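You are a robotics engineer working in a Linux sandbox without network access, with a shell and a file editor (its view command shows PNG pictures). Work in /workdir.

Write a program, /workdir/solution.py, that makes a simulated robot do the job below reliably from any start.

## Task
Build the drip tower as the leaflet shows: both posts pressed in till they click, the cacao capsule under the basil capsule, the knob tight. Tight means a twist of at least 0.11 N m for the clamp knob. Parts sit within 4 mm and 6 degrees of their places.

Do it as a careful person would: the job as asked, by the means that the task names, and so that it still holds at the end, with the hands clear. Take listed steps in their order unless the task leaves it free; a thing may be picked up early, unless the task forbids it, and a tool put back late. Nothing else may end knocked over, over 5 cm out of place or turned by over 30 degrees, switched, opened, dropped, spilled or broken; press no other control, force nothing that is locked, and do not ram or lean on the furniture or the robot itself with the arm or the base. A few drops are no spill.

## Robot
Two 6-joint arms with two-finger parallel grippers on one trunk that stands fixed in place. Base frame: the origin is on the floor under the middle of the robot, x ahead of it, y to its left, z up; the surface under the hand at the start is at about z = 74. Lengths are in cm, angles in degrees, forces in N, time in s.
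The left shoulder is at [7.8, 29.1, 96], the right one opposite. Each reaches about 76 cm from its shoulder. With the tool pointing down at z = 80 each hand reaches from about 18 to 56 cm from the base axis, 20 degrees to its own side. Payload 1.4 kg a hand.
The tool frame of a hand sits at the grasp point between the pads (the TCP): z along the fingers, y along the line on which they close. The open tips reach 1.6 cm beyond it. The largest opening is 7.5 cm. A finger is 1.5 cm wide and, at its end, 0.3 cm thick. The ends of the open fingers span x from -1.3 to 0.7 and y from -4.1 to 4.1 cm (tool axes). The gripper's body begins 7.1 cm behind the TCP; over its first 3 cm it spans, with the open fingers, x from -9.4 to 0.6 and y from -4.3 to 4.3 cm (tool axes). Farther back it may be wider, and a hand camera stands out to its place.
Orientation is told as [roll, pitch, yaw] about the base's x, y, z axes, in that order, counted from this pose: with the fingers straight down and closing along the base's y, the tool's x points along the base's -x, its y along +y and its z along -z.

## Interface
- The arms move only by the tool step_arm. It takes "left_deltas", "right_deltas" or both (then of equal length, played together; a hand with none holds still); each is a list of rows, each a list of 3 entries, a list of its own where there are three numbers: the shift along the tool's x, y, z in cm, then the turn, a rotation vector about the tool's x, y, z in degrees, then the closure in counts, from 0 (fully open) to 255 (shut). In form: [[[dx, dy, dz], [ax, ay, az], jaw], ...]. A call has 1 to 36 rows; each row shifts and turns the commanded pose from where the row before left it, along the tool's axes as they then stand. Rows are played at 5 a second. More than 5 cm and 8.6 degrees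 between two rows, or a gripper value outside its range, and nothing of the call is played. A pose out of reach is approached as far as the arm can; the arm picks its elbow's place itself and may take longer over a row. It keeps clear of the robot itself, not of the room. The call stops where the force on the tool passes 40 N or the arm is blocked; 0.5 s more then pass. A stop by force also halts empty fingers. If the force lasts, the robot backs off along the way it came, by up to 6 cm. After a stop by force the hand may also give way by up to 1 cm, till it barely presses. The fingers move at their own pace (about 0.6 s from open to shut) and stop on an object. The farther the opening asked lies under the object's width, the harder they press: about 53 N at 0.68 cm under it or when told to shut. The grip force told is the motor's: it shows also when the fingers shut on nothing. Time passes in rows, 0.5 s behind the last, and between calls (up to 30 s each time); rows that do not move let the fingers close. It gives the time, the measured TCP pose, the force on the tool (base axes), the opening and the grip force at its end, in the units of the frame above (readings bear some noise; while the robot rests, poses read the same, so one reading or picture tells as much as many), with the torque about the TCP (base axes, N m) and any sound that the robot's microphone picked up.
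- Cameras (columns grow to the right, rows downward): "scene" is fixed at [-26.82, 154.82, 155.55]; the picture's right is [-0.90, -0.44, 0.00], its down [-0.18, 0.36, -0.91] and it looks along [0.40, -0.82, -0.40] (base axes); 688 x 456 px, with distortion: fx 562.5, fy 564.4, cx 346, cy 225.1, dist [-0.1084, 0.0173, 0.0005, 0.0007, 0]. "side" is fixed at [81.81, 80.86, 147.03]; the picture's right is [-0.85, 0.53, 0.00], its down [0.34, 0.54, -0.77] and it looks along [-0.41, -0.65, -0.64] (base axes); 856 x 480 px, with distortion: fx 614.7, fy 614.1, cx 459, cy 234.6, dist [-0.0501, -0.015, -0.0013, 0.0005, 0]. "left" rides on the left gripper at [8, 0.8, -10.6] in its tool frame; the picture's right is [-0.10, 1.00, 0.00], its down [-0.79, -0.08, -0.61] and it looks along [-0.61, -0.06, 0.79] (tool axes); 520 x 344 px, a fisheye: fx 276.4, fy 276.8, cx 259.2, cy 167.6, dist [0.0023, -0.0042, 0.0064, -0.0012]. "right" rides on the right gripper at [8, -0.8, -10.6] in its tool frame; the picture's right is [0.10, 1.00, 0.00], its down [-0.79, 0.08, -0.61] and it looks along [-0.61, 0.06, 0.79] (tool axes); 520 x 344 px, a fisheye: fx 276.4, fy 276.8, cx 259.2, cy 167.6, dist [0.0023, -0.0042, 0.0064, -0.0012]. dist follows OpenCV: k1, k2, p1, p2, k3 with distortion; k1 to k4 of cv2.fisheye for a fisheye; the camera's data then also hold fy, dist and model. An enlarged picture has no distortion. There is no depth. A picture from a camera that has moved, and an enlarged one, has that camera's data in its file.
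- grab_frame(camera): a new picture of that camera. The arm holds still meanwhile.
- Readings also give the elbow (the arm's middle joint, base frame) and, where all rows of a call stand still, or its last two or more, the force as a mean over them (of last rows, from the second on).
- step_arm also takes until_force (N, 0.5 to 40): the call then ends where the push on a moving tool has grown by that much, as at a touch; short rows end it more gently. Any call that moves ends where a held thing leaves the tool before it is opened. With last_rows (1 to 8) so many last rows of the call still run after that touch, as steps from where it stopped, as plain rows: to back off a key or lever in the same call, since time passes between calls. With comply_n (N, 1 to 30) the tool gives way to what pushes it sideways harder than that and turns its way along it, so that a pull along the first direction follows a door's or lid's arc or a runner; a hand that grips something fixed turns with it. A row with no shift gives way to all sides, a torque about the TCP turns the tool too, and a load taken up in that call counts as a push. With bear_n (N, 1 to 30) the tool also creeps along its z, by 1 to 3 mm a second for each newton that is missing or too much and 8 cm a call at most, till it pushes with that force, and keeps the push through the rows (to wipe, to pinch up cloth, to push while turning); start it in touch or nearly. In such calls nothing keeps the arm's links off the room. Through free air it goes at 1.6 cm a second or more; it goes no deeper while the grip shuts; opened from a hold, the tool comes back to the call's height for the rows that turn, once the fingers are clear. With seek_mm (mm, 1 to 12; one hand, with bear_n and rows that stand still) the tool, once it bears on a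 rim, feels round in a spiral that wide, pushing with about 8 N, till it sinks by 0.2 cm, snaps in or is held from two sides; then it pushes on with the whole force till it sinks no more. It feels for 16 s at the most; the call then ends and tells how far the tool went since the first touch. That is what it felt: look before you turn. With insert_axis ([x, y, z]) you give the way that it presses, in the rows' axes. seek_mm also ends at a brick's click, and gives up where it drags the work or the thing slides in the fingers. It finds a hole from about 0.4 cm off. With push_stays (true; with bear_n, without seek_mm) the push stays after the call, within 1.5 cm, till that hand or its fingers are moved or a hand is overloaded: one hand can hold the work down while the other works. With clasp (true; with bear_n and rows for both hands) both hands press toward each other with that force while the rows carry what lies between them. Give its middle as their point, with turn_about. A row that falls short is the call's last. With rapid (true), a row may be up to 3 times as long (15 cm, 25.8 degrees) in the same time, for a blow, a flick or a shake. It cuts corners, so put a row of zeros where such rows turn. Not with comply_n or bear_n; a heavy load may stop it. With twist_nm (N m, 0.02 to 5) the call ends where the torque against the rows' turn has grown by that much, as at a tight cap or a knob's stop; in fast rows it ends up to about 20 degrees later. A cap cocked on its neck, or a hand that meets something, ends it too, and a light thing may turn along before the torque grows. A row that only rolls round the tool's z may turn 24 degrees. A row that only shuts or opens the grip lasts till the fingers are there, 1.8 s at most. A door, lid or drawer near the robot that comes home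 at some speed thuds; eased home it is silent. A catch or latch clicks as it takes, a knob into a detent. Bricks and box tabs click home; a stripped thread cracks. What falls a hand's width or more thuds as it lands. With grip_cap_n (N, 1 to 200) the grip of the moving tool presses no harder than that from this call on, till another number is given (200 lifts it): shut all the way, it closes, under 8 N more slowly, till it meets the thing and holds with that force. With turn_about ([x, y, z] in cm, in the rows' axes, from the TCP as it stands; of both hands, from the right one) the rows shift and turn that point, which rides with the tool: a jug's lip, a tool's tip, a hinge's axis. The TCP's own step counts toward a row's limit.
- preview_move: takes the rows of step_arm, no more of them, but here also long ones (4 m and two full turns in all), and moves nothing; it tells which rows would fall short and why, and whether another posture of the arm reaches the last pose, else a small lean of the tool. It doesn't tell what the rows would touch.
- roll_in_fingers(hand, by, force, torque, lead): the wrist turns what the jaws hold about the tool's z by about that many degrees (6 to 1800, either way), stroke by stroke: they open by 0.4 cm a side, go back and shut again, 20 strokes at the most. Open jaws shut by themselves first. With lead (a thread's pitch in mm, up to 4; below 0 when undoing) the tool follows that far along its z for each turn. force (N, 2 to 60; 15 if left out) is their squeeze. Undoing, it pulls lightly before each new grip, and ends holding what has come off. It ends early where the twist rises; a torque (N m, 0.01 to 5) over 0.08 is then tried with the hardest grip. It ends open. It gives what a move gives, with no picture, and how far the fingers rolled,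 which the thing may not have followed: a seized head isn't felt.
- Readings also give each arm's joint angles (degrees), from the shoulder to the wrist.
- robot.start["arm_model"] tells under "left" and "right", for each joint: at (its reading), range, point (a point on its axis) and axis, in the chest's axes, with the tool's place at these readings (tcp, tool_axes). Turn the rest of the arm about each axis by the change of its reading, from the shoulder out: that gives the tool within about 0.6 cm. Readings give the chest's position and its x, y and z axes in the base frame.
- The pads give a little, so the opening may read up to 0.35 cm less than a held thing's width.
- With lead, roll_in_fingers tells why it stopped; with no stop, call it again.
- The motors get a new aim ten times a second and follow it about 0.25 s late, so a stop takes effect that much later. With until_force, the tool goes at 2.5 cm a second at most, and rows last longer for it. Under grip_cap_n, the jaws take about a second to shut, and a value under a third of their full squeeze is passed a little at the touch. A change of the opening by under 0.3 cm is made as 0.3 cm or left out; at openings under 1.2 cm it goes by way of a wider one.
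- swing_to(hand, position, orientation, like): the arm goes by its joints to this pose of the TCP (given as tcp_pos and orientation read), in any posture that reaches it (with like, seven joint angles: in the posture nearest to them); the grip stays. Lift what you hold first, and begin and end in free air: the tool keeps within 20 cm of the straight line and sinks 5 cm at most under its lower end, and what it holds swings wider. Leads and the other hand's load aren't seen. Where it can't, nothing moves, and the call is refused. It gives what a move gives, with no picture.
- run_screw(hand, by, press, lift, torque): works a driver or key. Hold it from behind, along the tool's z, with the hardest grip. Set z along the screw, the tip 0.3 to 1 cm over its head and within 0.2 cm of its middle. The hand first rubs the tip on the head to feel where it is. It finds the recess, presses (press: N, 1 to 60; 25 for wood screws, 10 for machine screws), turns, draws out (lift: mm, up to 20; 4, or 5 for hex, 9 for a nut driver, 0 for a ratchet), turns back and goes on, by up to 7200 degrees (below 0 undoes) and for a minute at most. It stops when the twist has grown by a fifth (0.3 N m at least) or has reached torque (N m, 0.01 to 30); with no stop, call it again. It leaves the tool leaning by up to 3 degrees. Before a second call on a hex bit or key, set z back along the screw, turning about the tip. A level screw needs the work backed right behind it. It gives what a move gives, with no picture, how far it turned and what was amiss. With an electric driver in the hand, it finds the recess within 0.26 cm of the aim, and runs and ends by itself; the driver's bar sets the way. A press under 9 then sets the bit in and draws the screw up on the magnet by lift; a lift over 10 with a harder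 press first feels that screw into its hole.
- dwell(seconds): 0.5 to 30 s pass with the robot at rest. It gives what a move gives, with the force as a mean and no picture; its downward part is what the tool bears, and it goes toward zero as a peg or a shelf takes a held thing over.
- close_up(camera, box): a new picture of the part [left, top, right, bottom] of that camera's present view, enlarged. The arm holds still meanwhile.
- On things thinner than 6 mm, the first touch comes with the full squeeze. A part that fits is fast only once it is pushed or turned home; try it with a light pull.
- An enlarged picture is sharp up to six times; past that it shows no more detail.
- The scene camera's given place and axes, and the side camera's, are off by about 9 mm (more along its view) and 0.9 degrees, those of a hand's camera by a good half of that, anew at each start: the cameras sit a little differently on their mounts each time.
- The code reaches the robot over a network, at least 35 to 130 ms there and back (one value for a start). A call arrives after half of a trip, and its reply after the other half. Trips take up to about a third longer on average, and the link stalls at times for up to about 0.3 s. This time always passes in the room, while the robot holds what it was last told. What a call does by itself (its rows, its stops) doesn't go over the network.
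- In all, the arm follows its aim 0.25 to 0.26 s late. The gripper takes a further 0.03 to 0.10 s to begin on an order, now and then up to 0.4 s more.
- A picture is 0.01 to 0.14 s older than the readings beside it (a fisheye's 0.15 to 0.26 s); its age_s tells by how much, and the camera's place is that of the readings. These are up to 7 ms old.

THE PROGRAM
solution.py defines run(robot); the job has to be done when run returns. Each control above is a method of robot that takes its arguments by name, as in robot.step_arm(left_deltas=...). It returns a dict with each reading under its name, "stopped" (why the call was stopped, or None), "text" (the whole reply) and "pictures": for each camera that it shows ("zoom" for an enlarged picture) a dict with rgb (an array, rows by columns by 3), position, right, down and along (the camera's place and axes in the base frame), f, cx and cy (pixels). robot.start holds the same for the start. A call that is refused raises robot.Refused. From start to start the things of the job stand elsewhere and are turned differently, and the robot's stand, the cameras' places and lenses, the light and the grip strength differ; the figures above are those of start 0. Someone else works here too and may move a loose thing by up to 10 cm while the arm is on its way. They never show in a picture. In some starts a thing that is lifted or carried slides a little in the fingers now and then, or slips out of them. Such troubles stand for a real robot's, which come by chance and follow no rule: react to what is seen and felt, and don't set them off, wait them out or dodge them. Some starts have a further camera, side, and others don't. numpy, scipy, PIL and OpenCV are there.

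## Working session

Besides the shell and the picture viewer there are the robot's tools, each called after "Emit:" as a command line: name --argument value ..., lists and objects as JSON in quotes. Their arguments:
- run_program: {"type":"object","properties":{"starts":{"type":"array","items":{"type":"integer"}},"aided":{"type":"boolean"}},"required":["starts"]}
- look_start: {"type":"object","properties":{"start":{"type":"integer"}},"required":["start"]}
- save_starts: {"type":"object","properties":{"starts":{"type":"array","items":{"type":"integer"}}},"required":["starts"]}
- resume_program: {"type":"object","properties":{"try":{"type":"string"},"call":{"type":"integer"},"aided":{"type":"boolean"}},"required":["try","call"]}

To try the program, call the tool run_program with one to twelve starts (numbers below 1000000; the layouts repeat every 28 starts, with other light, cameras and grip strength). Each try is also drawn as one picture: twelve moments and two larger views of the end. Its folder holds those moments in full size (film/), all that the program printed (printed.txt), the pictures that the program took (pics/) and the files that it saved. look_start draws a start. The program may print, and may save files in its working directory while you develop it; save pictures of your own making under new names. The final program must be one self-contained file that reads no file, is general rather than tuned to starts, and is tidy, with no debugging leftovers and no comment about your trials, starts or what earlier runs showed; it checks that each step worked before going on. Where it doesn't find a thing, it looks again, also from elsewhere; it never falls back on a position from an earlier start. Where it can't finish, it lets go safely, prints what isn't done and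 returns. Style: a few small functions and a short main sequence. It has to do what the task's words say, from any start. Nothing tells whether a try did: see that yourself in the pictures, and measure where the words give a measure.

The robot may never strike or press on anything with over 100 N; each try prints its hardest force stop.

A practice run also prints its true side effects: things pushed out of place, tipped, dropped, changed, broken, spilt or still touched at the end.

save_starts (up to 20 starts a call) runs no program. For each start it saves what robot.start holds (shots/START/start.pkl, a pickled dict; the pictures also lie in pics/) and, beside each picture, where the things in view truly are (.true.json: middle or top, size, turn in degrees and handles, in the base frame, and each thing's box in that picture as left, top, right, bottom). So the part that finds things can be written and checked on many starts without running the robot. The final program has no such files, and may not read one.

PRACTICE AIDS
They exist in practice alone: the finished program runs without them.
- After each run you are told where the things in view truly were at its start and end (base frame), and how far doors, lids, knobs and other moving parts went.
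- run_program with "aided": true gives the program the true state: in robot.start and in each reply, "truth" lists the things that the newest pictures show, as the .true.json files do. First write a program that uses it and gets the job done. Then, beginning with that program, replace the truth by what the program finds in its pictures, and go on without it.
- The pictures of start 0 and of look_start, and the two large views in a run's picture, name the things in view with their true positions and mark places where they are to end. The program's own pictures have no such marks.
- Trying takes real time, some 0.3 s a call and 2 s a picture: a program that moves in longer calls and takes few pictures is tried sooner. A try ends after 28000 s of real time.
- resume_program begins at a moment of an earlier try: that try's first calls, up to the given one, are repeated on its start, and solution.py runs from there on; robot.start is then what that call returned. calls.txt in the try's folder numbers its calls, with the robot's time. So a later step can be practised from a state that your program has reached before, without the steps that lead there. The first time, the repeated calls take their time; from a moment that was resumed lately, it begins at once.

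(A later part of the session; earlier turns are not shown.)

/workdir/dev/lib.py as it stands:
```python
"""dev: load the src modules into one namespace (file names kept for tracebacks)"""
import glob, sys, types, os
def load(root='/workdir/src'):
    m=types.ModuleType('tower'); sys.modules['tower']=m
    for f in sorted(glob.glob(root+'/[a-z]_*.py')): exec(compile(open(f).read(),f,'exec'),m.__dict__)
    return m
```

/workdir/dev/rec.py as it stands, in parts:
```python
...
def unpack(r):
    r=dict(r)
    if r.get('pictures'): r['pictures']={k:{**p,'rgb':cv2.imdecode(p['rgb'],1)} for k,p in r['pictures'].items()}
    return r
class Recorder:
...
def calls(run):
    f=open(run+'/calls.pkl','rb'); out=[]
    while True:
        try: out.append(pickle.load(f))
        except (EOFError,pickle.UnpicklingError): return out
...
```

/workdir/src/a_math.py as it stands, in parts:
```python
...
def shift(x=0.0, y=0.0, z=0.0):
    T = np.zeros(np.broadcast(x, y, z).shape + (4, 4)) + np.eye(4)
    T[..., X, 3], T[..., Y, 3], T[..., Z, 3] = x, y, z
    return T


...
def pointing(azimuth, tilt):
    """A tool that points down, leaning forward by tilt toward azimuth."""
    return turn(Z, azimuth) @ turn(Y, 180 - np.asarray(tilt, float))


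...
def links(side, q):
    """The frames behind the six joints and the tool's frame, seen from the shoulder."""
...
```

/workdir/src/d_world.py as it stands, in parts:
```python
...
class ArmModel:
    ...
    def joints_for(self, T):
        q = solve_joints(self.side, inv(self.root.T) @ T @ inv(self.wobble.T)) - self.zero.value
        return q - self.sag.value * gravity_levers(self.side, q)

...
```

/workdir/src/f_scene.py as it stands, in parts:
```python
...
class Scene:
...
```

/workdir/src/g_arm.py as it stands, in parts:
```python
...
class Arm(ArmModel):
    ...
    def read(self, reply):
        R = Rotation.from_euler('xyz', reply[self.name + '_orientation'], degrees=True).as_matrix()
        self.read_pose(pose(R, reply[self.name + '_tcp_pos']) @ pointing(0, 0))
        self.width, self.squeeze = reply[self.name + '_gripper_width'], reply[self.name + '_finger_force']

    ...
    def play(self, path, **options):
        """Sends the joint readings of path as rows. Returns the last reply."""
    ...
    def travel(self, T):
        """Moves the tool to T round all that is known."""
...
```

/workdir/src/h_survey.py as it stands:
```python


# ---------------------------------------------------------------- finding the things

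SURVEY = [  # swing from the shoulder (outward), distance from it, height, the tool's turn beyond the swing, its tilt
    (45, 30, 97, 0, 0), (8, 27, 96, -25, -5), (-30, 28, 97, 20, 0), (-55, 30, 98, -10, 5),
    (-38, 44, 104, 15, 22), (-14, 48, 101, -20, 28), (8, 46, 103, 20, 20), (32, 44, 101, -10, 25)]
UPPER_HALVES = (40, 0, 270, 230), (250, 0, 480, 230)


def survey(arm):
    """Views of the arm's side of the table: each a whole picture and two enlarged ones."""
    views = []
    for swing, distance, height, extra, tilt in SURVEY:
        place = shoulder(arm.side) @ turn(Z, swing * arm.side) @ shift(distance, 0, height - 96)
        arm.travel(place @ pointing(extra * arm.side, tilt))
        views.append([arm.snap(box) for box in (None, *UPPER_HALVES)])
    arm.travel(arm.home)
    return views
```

Emit:
run_program --starts '[0,5,13,19]' --aided true

```text
start 0: the program ran to its end; ended at 153 s after 160 calls; force stops 0; side effects: none; picture: runs/011_start0/film.png
truly, at the start (base frame, cm): tower base middle [51.5, 11.1, 75.5], turned -119.0 degrees; small flask middle [37.4, 57.1, 77.2], turned -173.0 degrees; drip funnel middle [59.8, 27.5, 79.1], turned -89.0 degrees; small ring arm middle [32.3, 1.6, 74.8], turned -86.0 degrees; large ring arm middle [47.0, -6.2, 74.8], turned 0.0 degrees; infusion glass middle [48.3, 31.2, 77.4], turned -23.0 degrees; stem filter middle [74.6, 35.0, 77.6], turned -162.0 degrees; cacao capsule middle [39.9, -16.1, 75.1], turned -121.0 degrees; basil capsule middle [27.8, -20.6, 75.1], turned 75.0 degrees; drip spreader middle [35.9, 21.3, 74.8], turned -39.0 degrees; rum reservoir middle [41.4, 43.0, 77.7], turned -69.0 degrees; reservoir lid middle [32.2, 45.9, 74.8], turned 99.0 degrees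; valve needle middle [63.7, -19.6, 78.5], turned -86.0 degrees; long post middle [62.7, -6.6, 84.0], turned -86.0 degrees; short post middle [63.2, -13.0, 83.0], turned -86.0 degrees; clamp knob middle [44.9, -37.3, 75.3], turned -165.0 degrees
truly, at the end (base frame, cm): tower base middle [51.5, 11.1, 75.5], turned -119.0 degrees; small flask middle [37.4, 57.1, 77.2], turned -173.0 degrees; drip funnel middle [59.8, 27.5, 79.1], turned -89.0 degrees; small ring arm middle [32.3, 1.6, 74.8], turned -86.0 degrees; large ring arm middle [47.0, -6.2, 74.8], turned 0.0 degrees; infusion glass middle [48.3, 31.2, 77.4], turned -23.0 degrees; stem filter middle [74.6, 35.0, 77.6], turned -162.0 degrees; cacao capsule middle [39.9, -16.1, 75.1], turned -121.0 degrees; basil capsule middle [27.8, -20.6, 75.1], turned 75.0 degrees; drip spreader middle [35.9, 21.3, 74.8], turned -39.0 degrees; rum reservoir middle [41.4, 43.0, 77.7], turned -69.0 degrees; reservoir lid middle [32.2, 45.9, 74.8], turned 99.0 degrees; valve needle middle [63.7, -19.6, 78.5], turned -86.0 degrees; long post middle [62.7, -6.6, 84.0], turned -86.0 degrees; short post middle [63.2, -13.0, 83.0], turned -86.0 degrees; clamp knob middle [44.9, -37.3, 75.3], turned -165.0 degrees

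start 5: the program ran to its end; ended at 145 s after 161 calls; force stops 0; side effects: none; picture: runs/011_start5/film.png
truly, at the start (base frame, cm): tower base middle [55.0, 5.7, 75.5], turned 102.0 degrees; small flask middle [30.2, 33.8, 77.2], turned 179.0 degrees; drip funnel middle [54.8, 23.1, 79.1], turned -90.0 degrees; small ring arm middle [32.4, -25.8, 74.8], turned 85.0 degrees; large ring arm middle [49.3, -20.7, 74.8], turned 119.0 degrees; infusion glass middle [66.8, 34.3, 77.4], turned 119.0 degrees; stem filter middle [41.5, 30.5, 77.6], turned 22.0 degrees; cacao capsule middle [54.9, -45.1, 75.1], turned -77.0 degrees; basil capsule middle [49.8, -35.2, 75.1], turned -30.0 degrees; drip spreader middle [37.4, 15.5, 74.8], turned -161.0 degrees; rum reservoir middle [39.1, 49.5, 77.4], turned -23.0 degrees; reservoir lid middle [42.1, 53.3, 74.8], turned 15.0 degrees; valve needle middle [61.9, -26.4, 78.5], turned -109.0 degrees; long post middle [66.1, -13.9, 84.0], turned -109.0 degrees; short post middle [64.0, -20.1, 83.0], turned -109.0 degrees; clamp knob middle [40.3, -34.3, 75.3], turned -121.0 degrees
truly, at the end (base frame, cm): tower base middle [55.0, 5.7, 75.5], turned 102.0 degrees; small flask middle [30.2, 33.8, 77.2], turned 179.0 degrees; drip funnel middle [54.8, 23.1, 79.1], turned -90.0 degrees; small ring arm middle [32.4, -25.8, 74.8], turned 85.0 degrees; large ring arm middle [49.3, -20.7, 74.8], turned 119.0 degrees; infusion glass middle [66.8, 34.3, 77.4], turned 119.0 degrees; stem filter middle [41.5, 30.5, 77.6], turned 22.0 degrees; cacao capsule middle [54.9, -45.1, 75.1], turned -77.0 degrees; basil capsule middle [49.8, -35.2, 75.1], turned -30.0 degrees; drip spreader middle [37.4,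 15.5, 74.8], turned -161.0 degrees; rum reservoir middle [39.1, 49.5, 77.4], turned -23.0 degrees; reservoir lid middle [42.1, 53.3, 74.8], turned 15.0 degrees; valve needle middle [61.9, -26.4, 78.5], turned -109.0 degrees; long post middle [66.1, -13.9, 84.0], turned -109.0 degrees; short post middle [64.0, -20.1, 83.0], turned -109.0 degrees; clamp knob middle [40.3, -34.3, 75.3], turned -121.0 degrees

start 13: the program ran to its end; ended at 142 s after 164 calls; force stops 0; side effects: none; picture: runs/011_start13/film.png
truly, at the start (base frame, cm): tower base middle [47.2, 6.9, 75.5], turned 98.0 degrees; small flask middle [36.5, 24.5, 77.2], turned -155.0 degrees; drip funnel middle [65.8, 10.8, 79.1], turned -83.0 degrees; small ring arm middle [42.8, -17.9, 74.8], turned -171.0 degrees; large ring arm middle [43.6, -29.9, 74.8], turned 167.0 degrees; infusion glass middle [72.9, 17.5, 77.4], turned -13.0 degrees; stem filter middle [34.5, 4.3, 77.6], turned -127.0 degrees; cacao capsule middle [49.4, -44.5, 75.1], turned 132.0 degrees; basil capsule middle [69.0, -43.7, 75.1], turned -156.0 degrees; drip spreader middle [43.3, 36.1, 74.8], turned 54.0 degrees; rum reservoir middle [49.8, 30.0, 77.3], turned -88.0 degrees; reservoir lid middle [33.6, 14.5, 74.8], turned 56.0 degrees; valve needle middle [60.1, -38.0, 78.5], turned -91.0 degrees; long post middle [60.4, -24.9, 84.0], turned -91.0 degrees; short post middle [60.3, -31.4, 83.0], turned -91.0 degrees; clamp knob middle [42.8, -41.4, 75.3], turned -19.0 degrees
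truly, at the end (base frame, cm): tower base middle [47.2, 6.9, 75.5], turned 98.0 degrees; small flask middle [36.5, 24.5, 77.2], turned -155.0 degrees; drip funnel middle [65.8, 10.8, 79.1], turned -83.0 degrees; small ring arm middle [42.8, -17.9, 74.8], turned -171.0 degrees; large ring arm middle [43.6, -29.9, 74.8], turned 167.0 degrees; infusion glass middle [72.9, 17.5, 77.4], turned -13.0 degrees; stem filter middle [34.5, 4.3, 77.6], turned -127.0 degrees; cacao capsule middle [49.4, -44.5, 75.1], turned 132.0 degrees; basil capsule middle [69.0, -43.7, 75.1], turned -156.0 degrees; drip spreader middle [43.3, 36.1, 74.8], turned 54.0 degrees; rum reservoir middle [49.8, 30.0, 77.3], turned -88.0 degrees; reservoir lid middle [33.6, 14.5, 74.8], turned 56.0 degrees; valve needle middle [60.1, -38.0, 78.5], turned -91.0 degrees; long post middle [60.4, -24.9, 84.0], turned -91.0 degrees; short post middle [60.3, -31.4, 83.0], turned -91.0 degrees; clamp knob middle [42.8, -41.4, 75.3], turned -19.0 degrees

start 19: the program ran to its end; ended at 142 s after 158 calls; force stops 0; side effects: none; picture: runs/011_start19/film.png
truly, at the start (base frame, cm): tower base middle [39.2, -2.5, 75.5], turned -39.0 degrees; small flask middle [45.6, 24.8, 77.2], turned -82.0 degrees; drip funnel middle [57.2, 18.0, 79.1], turned -90.0 degrees; small ring arm middle [43.4, -25.9, 74.8], turned -107.0 degrees; large ring arm middle [58.0, 1.6, 74.8], turned -101.0 degrees; infusion glass middle [33.8, 18.6, 77.4], turned -166.0 degrees; stem filter middle [38.9, 39.2, 77.6], turned 152.0 degrees; cacao capsule middle [44.7, -41.8, 75.1], turned -3.0 degrees; basil capsule middle [63.4, -37.1, 75.1], turned -74.0 degrees; drip spreader middle [78.0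, 31.3, 74.8], turned -58.0 degrees; rum reservoir middle [67.9, 19.8, 77.7], turned -89.0 degrees; reservoir lid middle [43.0, 47.9, 74.8], turned -107.0 degrees; valve needle middle [57.8, -26.4, 78.5], turned -107.0 degrees; long post middle [61.6, -13.9, 84.0], turned -107.0 degrees; short post middle [59.7, -20.1, 83.0], turned -107.0 degrees; clamp knob middle [33.6, -25.2, 75.3], turned 141.0 degrees
truly, at the end (base frame, cm): tower base middle [39.2, -2.5, 75.5], turned -39.0 degrees; small flask middle [45.6, 24.8, 77.2], turned -82.0 degrees; drip funnel middle [57.2, 18.0, 79.1], turned -90.0 degrees; small ring arm middle [43.4, -25.9, 74.8], turned -107.0 degrees; large ring arm middle [58.0, 1.6, 74.8], turned -101.0 degrees; infusion glass middle [33.8, 18.6, 77.4], turned -166.0 degrees; stem filter middle [38.9, 39.2, 77.6], turned 152.0 degrees; cacao capsule middle [44.7, -41.8, 75.1], turned -3.0 degrees; basil capsule middle [63.4, -37.1, 75.1], turned -74.0 degrees; drip spreader middle [78.0, 31.3, 74.8], turned -58.0 degrees; rum reservoir middle [67.9, 19.8, 77.7], turned -89.0 degrees; reservoir lid middle [43.0, 47.9, 74.8], turned -107.0 degrees; valve needle middle [57.8, -26.4, 78.5], turned -107.0 degrees; long post middle [61.6, -13.9, 84.0], turned -107.0 degrees; short post middle [59.7, -20.1, 83.0], turned -107.0 degrees; clamp knob middle [33.6, -25.2, 75.3], turned 141.0 degrees
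```

```bash
cd /workdir
R=$(ls -d runs/*_start0 | tail -1); cat $R/settle.txt; python3 - <<E
import sys; sys.path.insert(0,'dev')
import rec,cv2,numpy as np
ims=[list(rec.unpack(r)['pictures'].values())[0]['rgb'][:,:,::-1] for k,a,r in rec.calls('$R') if k=='grab_frame']
cv2.imwrite('tmp/a.png',cv2.resize(np.vstack([np.hstack(ims[i:i+4]) for i in range(0,16,4)]),None,fx=.85,fy=.85,interpolation=cv2.INTER_AREA))
E
```

```text
(0, 0, 0) [[0.1, 1.1, -0.8], [0.6, -0.1, 0.5], [0.5, 0.7, 1.6], [-0.4, -0.6, 0.1], [-0.3, -0.3, 0.2]] [-0.28  0.02 -0.39  0.47 -0.4  -0.27]
(0.1, 0, 0) [[0.5, -0.6, -1.8], [-0.6, -0.4, -0.3], [-0.4, -0.0, -0.3], [-0.1, -0.2, 1.5], [0.5, -0.2, 1.3]] [ 0.05 -0.06 -0.29  0.24  0.01  0.32]
(0, 0.1, 0) [[0.4, 0.7, -0.5], [0.1, 1.1, 0.6], [0.2, -0.7, 0.7], [-0.4, -0.0, -0.8], [-0.5, -0.1, -0.7]] [-0.21 -0.06 -0.13  0.17 -0.37  0.06]
(0, 0, -1) [[0.2, -0.2, -2.4], [-0.1, 0.3, -0.5], [0.3, -0.2, 2.3], [0.7, -0.4, 0.8], [-1.1, 0.4, -0.9]] [-0.13 -0.1   0.16 -0.18 -0.34 -0.17]
(-0.2, 0, 0) [[-0.1, -1.1, 1.7], [0.7, -0.8, 1.7], [-0.5, 0.9, -1.3], [-0.1, 1.2, -0.9], [0.5, 0.7, -1.0]] [-0.16 -0.21  0.25 -0.28 -0.06  0.04]
(0, -0.15, 0) [[0.6, -1.0, 0.1], [0.1, -0.2, -0.3], [-0.0, -0.3, -0.1], [-0.0, -0.2, -0.1]] [ 0.08  0.28 -0.3   0.07  0.09  0.22]
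(0, 0, 0.3) [[-0.5, 0.6, 1.3], [-0.6, 0.7, -0.2], [0.6, 0.3, -0.1], [0.9, 0.1, 0.0], [0.0, -0.2, -0.4]] [-0.24  0.06 -0.12 -0.09 -0.24 -0.09]
(0, 0, -2) [[-0.8, -0.2, -2.2], [-0.8, -0.2, 0.6], [1.4, -0.5, 1.7], [-0.5, -0.1, 0.7], [1.0, 0.0, 0.6]] [-0.02 -0.16 -0.1  -0.2  -0.05 -0.18]
(0, 0, 0) [[-1.0, 0.4, -0.9], [0.2, 0.3, 0.1], [0.2, 0.3, 0.1], [0.3, 0.2, 0.1], [-0.3, -0.3, 0.8]] [ 0.29  0.03 -0.07  0.13  0.23 -0.05]
(0.1, 0, 0) [[1.0, -0.4, 0.9], [0.2, -0.6, 0.3], [0.0, -0.6, -0.1], [0.1, -0.4, -0.1], [-0.6, 0.9, 0.4]] [-0.   -0.16 -0.09  0.13  0.03  0.02]
(0, 0.1, 0) [[0.4, 0.2, 0.3], [0.1, -0.1, -1.2], [-0.1, 0.5, -0.5], [-0.7, 0.5, -0.4], [0.0, -0.5, -0.3]] [ 0.1  -0.12  0.42 -0.54  0.02  0.08]
(0, 0, -1) [[0.1, -1.0, -0.8], [0.4, 1.5, 1.9], [-0.0, -0.1, 0.2]] [ 0.11  0.16 -0.26  0.18 -0.06  0.07]
(-0.2, 0, 0) [[-1.8, -1.0, -0.0], [1.8, 1.1, 1.5], [0.4, 0.1, -0.2], [0.6, -0.3, -0.2], [-0.0, -0.4, -0.6]] [-0.05  0.18 -0.34  0.13 -0.26 -0.18]
(0, -0.15, 0) [[-0.8, -1.1, -0.4], [-0.0, -0.2, 0.3], [0.3, 0.1, 0.6], [0.1, 0.1, 0.3], [0.3, -0.1, 0.5]] [-0.31  0.02 -0.54  0.6  -0.6  -0.34]
(0, 0, 0.3) [[-0.6, 0.0, -0.0], [-0.4, -0.2, -0.1], [-0.5, 0.2, -0.0], [-0.5, 0.2, -0.0], [0.6, 0.1, -0.4]] [ 0.07 -0.28  0.03  0.12  0.08  0.21]
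(0, 0, -2) [[-0.3, -0.0, -3.3], [1.0, 0.2, 1.2], [0.7, 0.4, 0.8], [-0.2, -0.7, 0.8], [-0.3, -0.4, 0.7]] [-0.23 -0.18 -0.12  0.18 -0.43 -0.25]
```

View /workdir/tmp/a.png

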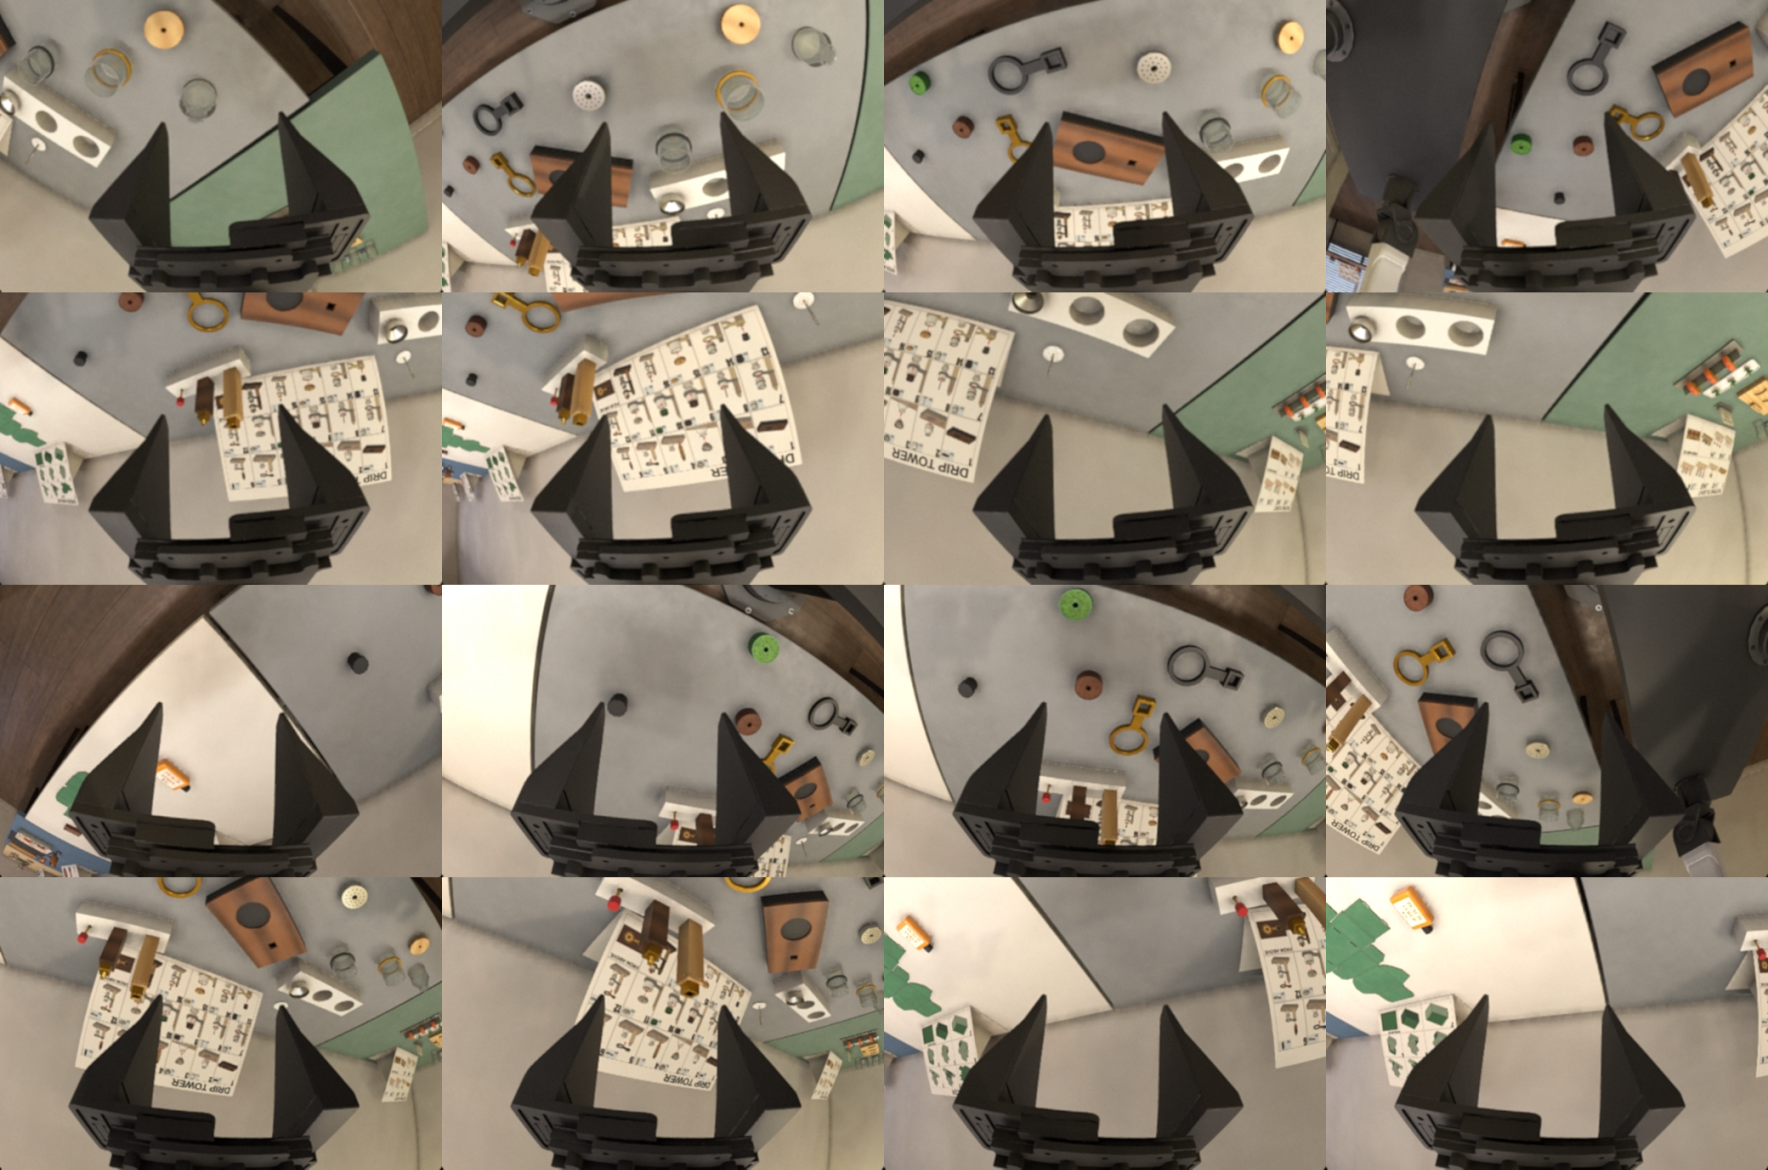

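```bash
cd /workdir; python3 - <<'E'
p='/workdir/src/h_survey.py'; s=open(p).read()
a=s.index('    (45, 30'); b=s.index('UPPER_HALVES')
s=s[:a]+'''    (25, 28, 97, 10, 0), (-5, 27, 96, -25, -5), (-45, 29, 97, 15, 0), (-48, 40, 100, 25, 8), (-30, 47, 100, -15, 18),
    (-22, 36, 101, 0, 14), (-8, 46, 99, 22, 15), (8, 36, 100, -15, 12), (20, 44, 100, -5, 16)]
'''+s[b:]
open(p,'w').write(s)
E
cat > solution.py <<'E'
import sys; sys.path.insert(0,'/workdir/dev')
import lib, rec, pickle
m=lib.load()
def run(robot):
    robot=rec.Recorder(robot); scene=m.Scene(); L,R=(m.Arm(robot,scene,n) for n in('left','right'))
    R.travel(R.home); m.survey(L); m.survey(R)
    import numpy as np; a=R; D=[]; rng=np.random.default_rng(1)
    W=m.shift(40,15*a.side,92)@m.pointing(-25*a.side,30); a.travel(W); q0=a.command.copy()
    for k in range(30):
        q=a.joints_for(m.shift(*rng.normal(0,.1,3))@W) if k>=12 else q0+np.array([1,1,1,1,1,1])*[0,.1,.2,.3,.4,.5,.4,.3,.2,.1,0,-.1][k]
        row=[q]
        for j in range(3): r=a.play(q[None]); row.append(a.q)
        D.append(row)
    pickle.dump(np.array(D),open('steps.pkl','wb'))
E
```

```text
(no output)
```

Emit:
run_program --starts '[0,14]' --aided true

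```text
start 0: the program ran to its end; ended at 138 s after 166 calls; force stops 0; side effects: none; picture: runs/012_start0/film.png
truly, at the start (base frame, cm): tower base middle [51.5, 11.1, 75.5], turned -119.0 degrees; small flask middle [37.4, 57.1, 77.2], turned -173.0 degrees; drip funnel middle [59.8, 27.5, 79.1], turned -89.0 degrees; small ring arm middle [32.3, 1.6, 74.8], turned -86.0 degrees; large ring arm middle [47.0, -6.2, 74.8], turned 0.0 degrees; infusion glass middle [48.3, 31.2, 77.4], turned -23.0 degrees; stem filter middle [74.6, 35.0, 77.6], turned -162.0 degrees; cacao capsule middle [39.9, -16.1, 75.1], turned -121.0 degrees; basil capsule middle [27.8, -20.6, 75.1], turned 75.0 degrees; drip spreader middle [35.9, 21.3, 74.8], turned -39.0 degrees; rum reservoir middle [41.4, 43.0, 77.7], turned -69.0 degrees; reservoir lid middle [32.2, 45.9, 74.8], turned 99.0 degrees; valve needle middle [63.7, -19.6, 78.5], turned -86.0 degrees; long post middle [62.7, -6.6, 84.0], turned -86.0 degrees; short post middle [63.2, -13.0, 83.0], turned -86.0 degrees; clamp knob middle [44.9, -37.3, 75.3], turned -165.0 degrees
truly, at the end (base frame, cm): tower base middle [51.5, 11.1, 75.5], turned -119.0 degrees; small flask middle [37.4, 57.1, 77.2], turned -173.0 degrees; drip funnel middle [59.8, 27.5, 79.1], turned -89.0 degrees; small ring arm middle [32.3, 1.6, 74.8], turned -86.0 degrees; large ring arm middle [47.0, -6.2, 74.8], turned 0.0 degrees; infusion glass middle [48.3, 31.2, 77.4], turned -23.0 degrees; stem filter middle [74.6, 35.0, 77.6], turned -162.0 degrees; cacao capsule middle [39.9, -16.1, 75.1], turned -121.0 degrees; basil capsule middle [27.8, -20.6, 75.1], turned 75.0 degrees; drip spreader middle [35.9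, 21.3, 74.8], turned -39.0 degrees; rum reservoir middle [41.4, 43.0, 77.7], turned -69.0 degrees; reservoir lid middle [32.2, 45.9, 74.8], turned 99.0 degrees; valve needle middle [63.7, -19.6, 78.5], turned -86.0 degrees; long post middle [62.7, -6.6, 84.0], turned -86.0 degrees; short post middle [63.2, -13.0, 83.0], turned -86.0 degrees; clamp knob middle [44.9, -37.3, 75.3], turned -165.0 degrees

start 14: the program ran to its end; ended at 124 s after 166 calls; force stops 0; side effects: none; picture: runs/012_start14/film.png
truly, at the start (base frame, cm): tower base middle [55.8, -3.6, 75.5], turned -138.0 degrees; small flask middle [41.8, 22.1, 77.2], turned 89.0 degrees; drip funnel middle [54.6, 20.0, 79.1], turned -90.0 degrees; small ring arm middle [29.5, -23.9, 74.8], turned -29.0 degrees; large ring arm middle [28.5, -6.2, 74.8], turned -163.0 degrees; infusion glass middle [28.1, 38.3, 77.4], turned -97.0 degrees; stem filter middle [60.6, 12.3, 77.6], turned 5.0 degrees; cacao capsule middle [44.1, -49.2, 75.1], turned 113.0 degrees; basil capsule middle [23.5, -39.8, 75.1], turned 6.0 degrees; drip spreader middle [43.4, 43.2, 74.8], turned 179.0 degrees; rum reservoir middle [40.0, 39.1, 77.4], turned -43.0 degrees; reservoir lid middle [32.8, 8.2, 74.8], turned -48.0 degrees; valve needle middle [56.2, -34.0, 78.5], turned -80.0 degrees; long post middle [54.0, -21.1, 84.0], turned -80.0 degrees; short post middle [55.1, -27.5, 83.0], turned -80.0 degrees; clamp knob middle [43.0, -26.4, 75.3], turned -162.0 degrees
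truly, at the end (base frame, cm): tower base middle [55.8, -3.6, 75.5], turned -138.0 degrees; small flask middle [41.8, 22.1, 77.2], turned 89.0 degrees; drip funnel middle [54.6, 20.0, 79.1], turned -90.0 degrees; small ring arm middle [29.5, -23.9, 74.8], turned -29.0 degrees; large ring arm middle [28.5, -6.2, 74.8], turned -163.0 degrees; infusion glass middle [28.1, 38.3, 77.4], turned -97.0 degrees; stem filter middle [60.6, 12.3, 77.6], turned 5.0 degrees; cacao capsule middle [44.1, -49.2, 75.1], turned 113.0 degrees; basil capsule middle [23.5, -39.8, 75.1], turned 6.0 degrees; drip spreader middle [43.4, 43.2, 74.8], turned 179.0 degrees; rum reservoir middle [40.0, 39.1, 77.4], turned -43.0 degrees; reservoir lid middle [32.8, 8.2, 74.8], turned -48.0 degrees; valve needle middle [56.2, -34.0, 78.5], turned -80.0 degrees; long post middle [54.0, -21.1, 84.0], turned -80.0 degrees; short post middle [55.1, -27.5, 83.0], turned -80.0 degrees; clamp knob middle [43.0, -26.4, 75.3], turned -162.0 degrees
```

```bash
cd /workdir; python3 - <<E
import sys; sys.path.insert(0,'dev')
import rec,cv2,numpy as np,pickle,lib; m=lib.load(); np.set_printoptions(precision=2,suppress=True,linewidth=200)
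ims=[list(rec.unpack(r)['pictures'].values())[0]['rgb'][:,:,::-1] for k,a,r in rec.calls('runs/012_start14') if k=='grab_frame']
cv2.imwrite('tmp/a.png',cv2.resize(np.vstack([np.hstack([j[:250] for j in (ims+ims)[i:i+4]]) for i in range(0,20,4)]),None,fx=.75,fy=.75,interpolation=cv2.INTER_AREA))
for s in(0,14):
  D=pickle.load(open(f'runs/012_start{s}/steps.pkl','rb')); P=m.links(-1,D)[:,:,6,:3,3]*10
  if s==0:
    for d in D[:12]: print(d[0,0]-D[0,0,0],*(d[1:]-d[0]))
    for p,o in zip(P[12:24],P[11:]): print(p[0]-o[0],*(p[1:]-p[0]))
  print('std err',(P[13:,1:]-P[13:,:1]).std(0).ravel(),'mean',(P[13:,3]-P[13:,0]).mean(0),'drift',np.diff(P[13:,1:],axis=1).std(0).ravel())
E
```

```text
0.0 [-0.13 -0.35  0.22 -0.23 -0.08  0.07] [-0.11 -0.34  0.21 -0.23 -0.07  0.09] [-0.11 -0.36  0.25 -0.25 -0.07  0.09]
0.10000000000000142 [-0.22 -0.26  0.07 -0.16 -0.27 -0.02] [-0.21 -0.28  0.09 -0.16 -0.26 -0.02] [-0.21 -0.28  0.09 -0.16 -0.26 -0.02]
0.1999999999999993 [-0.29 -0.22  0.   -0.24 -0.35 -0.1 ] [-0.29 -0.22  0.   -0.24 -0.35 -0.1 ] [-0.28 -0.24  0.02 -0.24 -0.34 -0.09]
0.3000000000000007 [-0.38 -0.11 -0.08 -0.27 -0.44 -0.2 ] [-0.37 -0.17  0.09 -0.37 -0.43 -0.19] [-0.37 -0.17  0.09 -0.37 -0.43 -0.19]
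0.3999999999999986 [-0.03 -0.13 -0.05 -0.19 -0.06 -0.17] [-0.04 -0.13 -0.02 -0.21 -0.06 -0.18] [-0.04 -0.13 -0.02 -0.21 -0.06 -0.18]
0.5 [-0.06 -0.21 -0.11 -0.25 -0.07 -0.3 ] [-0.06 -0.21 -0.11 -0.25 -0.07 -0.3 ] [-0.05 -0.23 -0.09 -0.25 -0.07 -0.29]
0.3999999999999986 [ 0.01  0.05 -0.14  0.02  0.07 -0.14] [ 0.01  0.05 -0.14  0.02  0.07 -0.14] [-0.    0.07 -0.16  0.02  0.06 -0.15]
0.3000000000000007 [ 0.09  0.17 -0.22  0.28  0.16 -0.06] [ 0.09  0.17 -0.2   0.26  0.16 -0.06] [ 0.09  0.17 -0.2   0.26  0.16 -0.06]
0.1999999999999993 [ 0.18  0.18 -0.01 -0.04  0.25  0.04] [ 0.18  0.18 -0.01 -0.04  0.25  0.04] [ 0.18  0.18 -0.01 -0.04  0.25  0.04]
0.10000000000000142 [0.23 0.19 0.   0.04 0.37 0.19] [ 0.21  0.19  0.04 -0.    0.36  0.17] [0.21 0.19 0.03 0.02 0.36 0.17]
0.0 [ 0.21  0.37 -0.02  0.29  0.41  0.18] [ 0.21  0.37 -0.04  0.31  0.41  0.18] [ 0.21  0.37 -0.04  0.31  0.41  0.18]
-0.10000000000000142 [0.21 0.13 0.03 0.07 0.45 0.2 ] [0.22 0.13 0.03 0.07 0.5  0.3 ] [0.22 0.13 0.03 0.07 0.5  0.3 ]
[-0.74  0.83 -1.  ] [-0.94 -0.14 -0.6 ] [-0.44 -0.24  0.1 ] [-0.44 -0.24  0.2 ]
[-1.65  0.08  0.09] [1.01 0.68 0.1 ] [1.01 0.58 0.1 ] [1.01 0.58 0.1 ]
[ 0.77 -0.32 -0.07] [0.34 0.4  0.08] [0.34 0.4  0.08] [0.34 0.4  0.08]
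[ 0.83 -0.55  0.19] [-0.19  0.46 -0.11] [-0.19  0.46 -0.11] [-0.19  0.46 -0.11]
[-1.02 -0.19 -1.04] [0.04 0.25 0.13] [0.14 0.25 0.13] [0.14 0.25 0.13]
[1.34 0.2  0.21] [-1.   -0.46 -0.08] [-1.   -0.46 -0.08] [-0.9  -0.46 -0.08]
[-1.38 -0.3   0.28] [ 0.19 -0.16 -0.36] [ 0.29 -0.16 -0.36] [ 0.29 -0.16 -0.36]
[0.5  1.55 1.01] [-0.61 -0.01 -0.77] [-0.41 -0.51 -0.67] [-0.41 -0.51 -0.67]
[-2.43 -3.18 -1.23] [ 0.81  0.68 -1.14] [ 0.71  0.88 -0.54] [ 0.71  0.88 -0.54]
[2.29 2.1  0.44] [-0.67  0.47  0.22] [-0.47 -0.33  0.52] [-0.47 -0.33  0.52]
[ 2.55 -1.33 -0.57] [-1.12 -0.2  -0.91] [-1.22 -0.2  -1.01] [-1.12 -0.2  -0.91]
[-0.08  1.76  1.05] [-0.44 -0.16 -0.06] [-0.04 -0.26  0.04] [-0.04 -0.26  0.04]
std err [0.65 0.53 0.47 0.62 0.55 0.46 0.59 0.55 0.45] mean [ 0.08 -0.09 -0.35] drift [0.12 0.22 0.16 0.04 0.   0.02]
std err [0.84 0.55 0.52 0.8  0.55 0.52 0.79 0.54 0.51] mean [ 0.01 -0.23 -0.33] drift [0.14 0.13 0.11 0.03 0.02 0.03]
```

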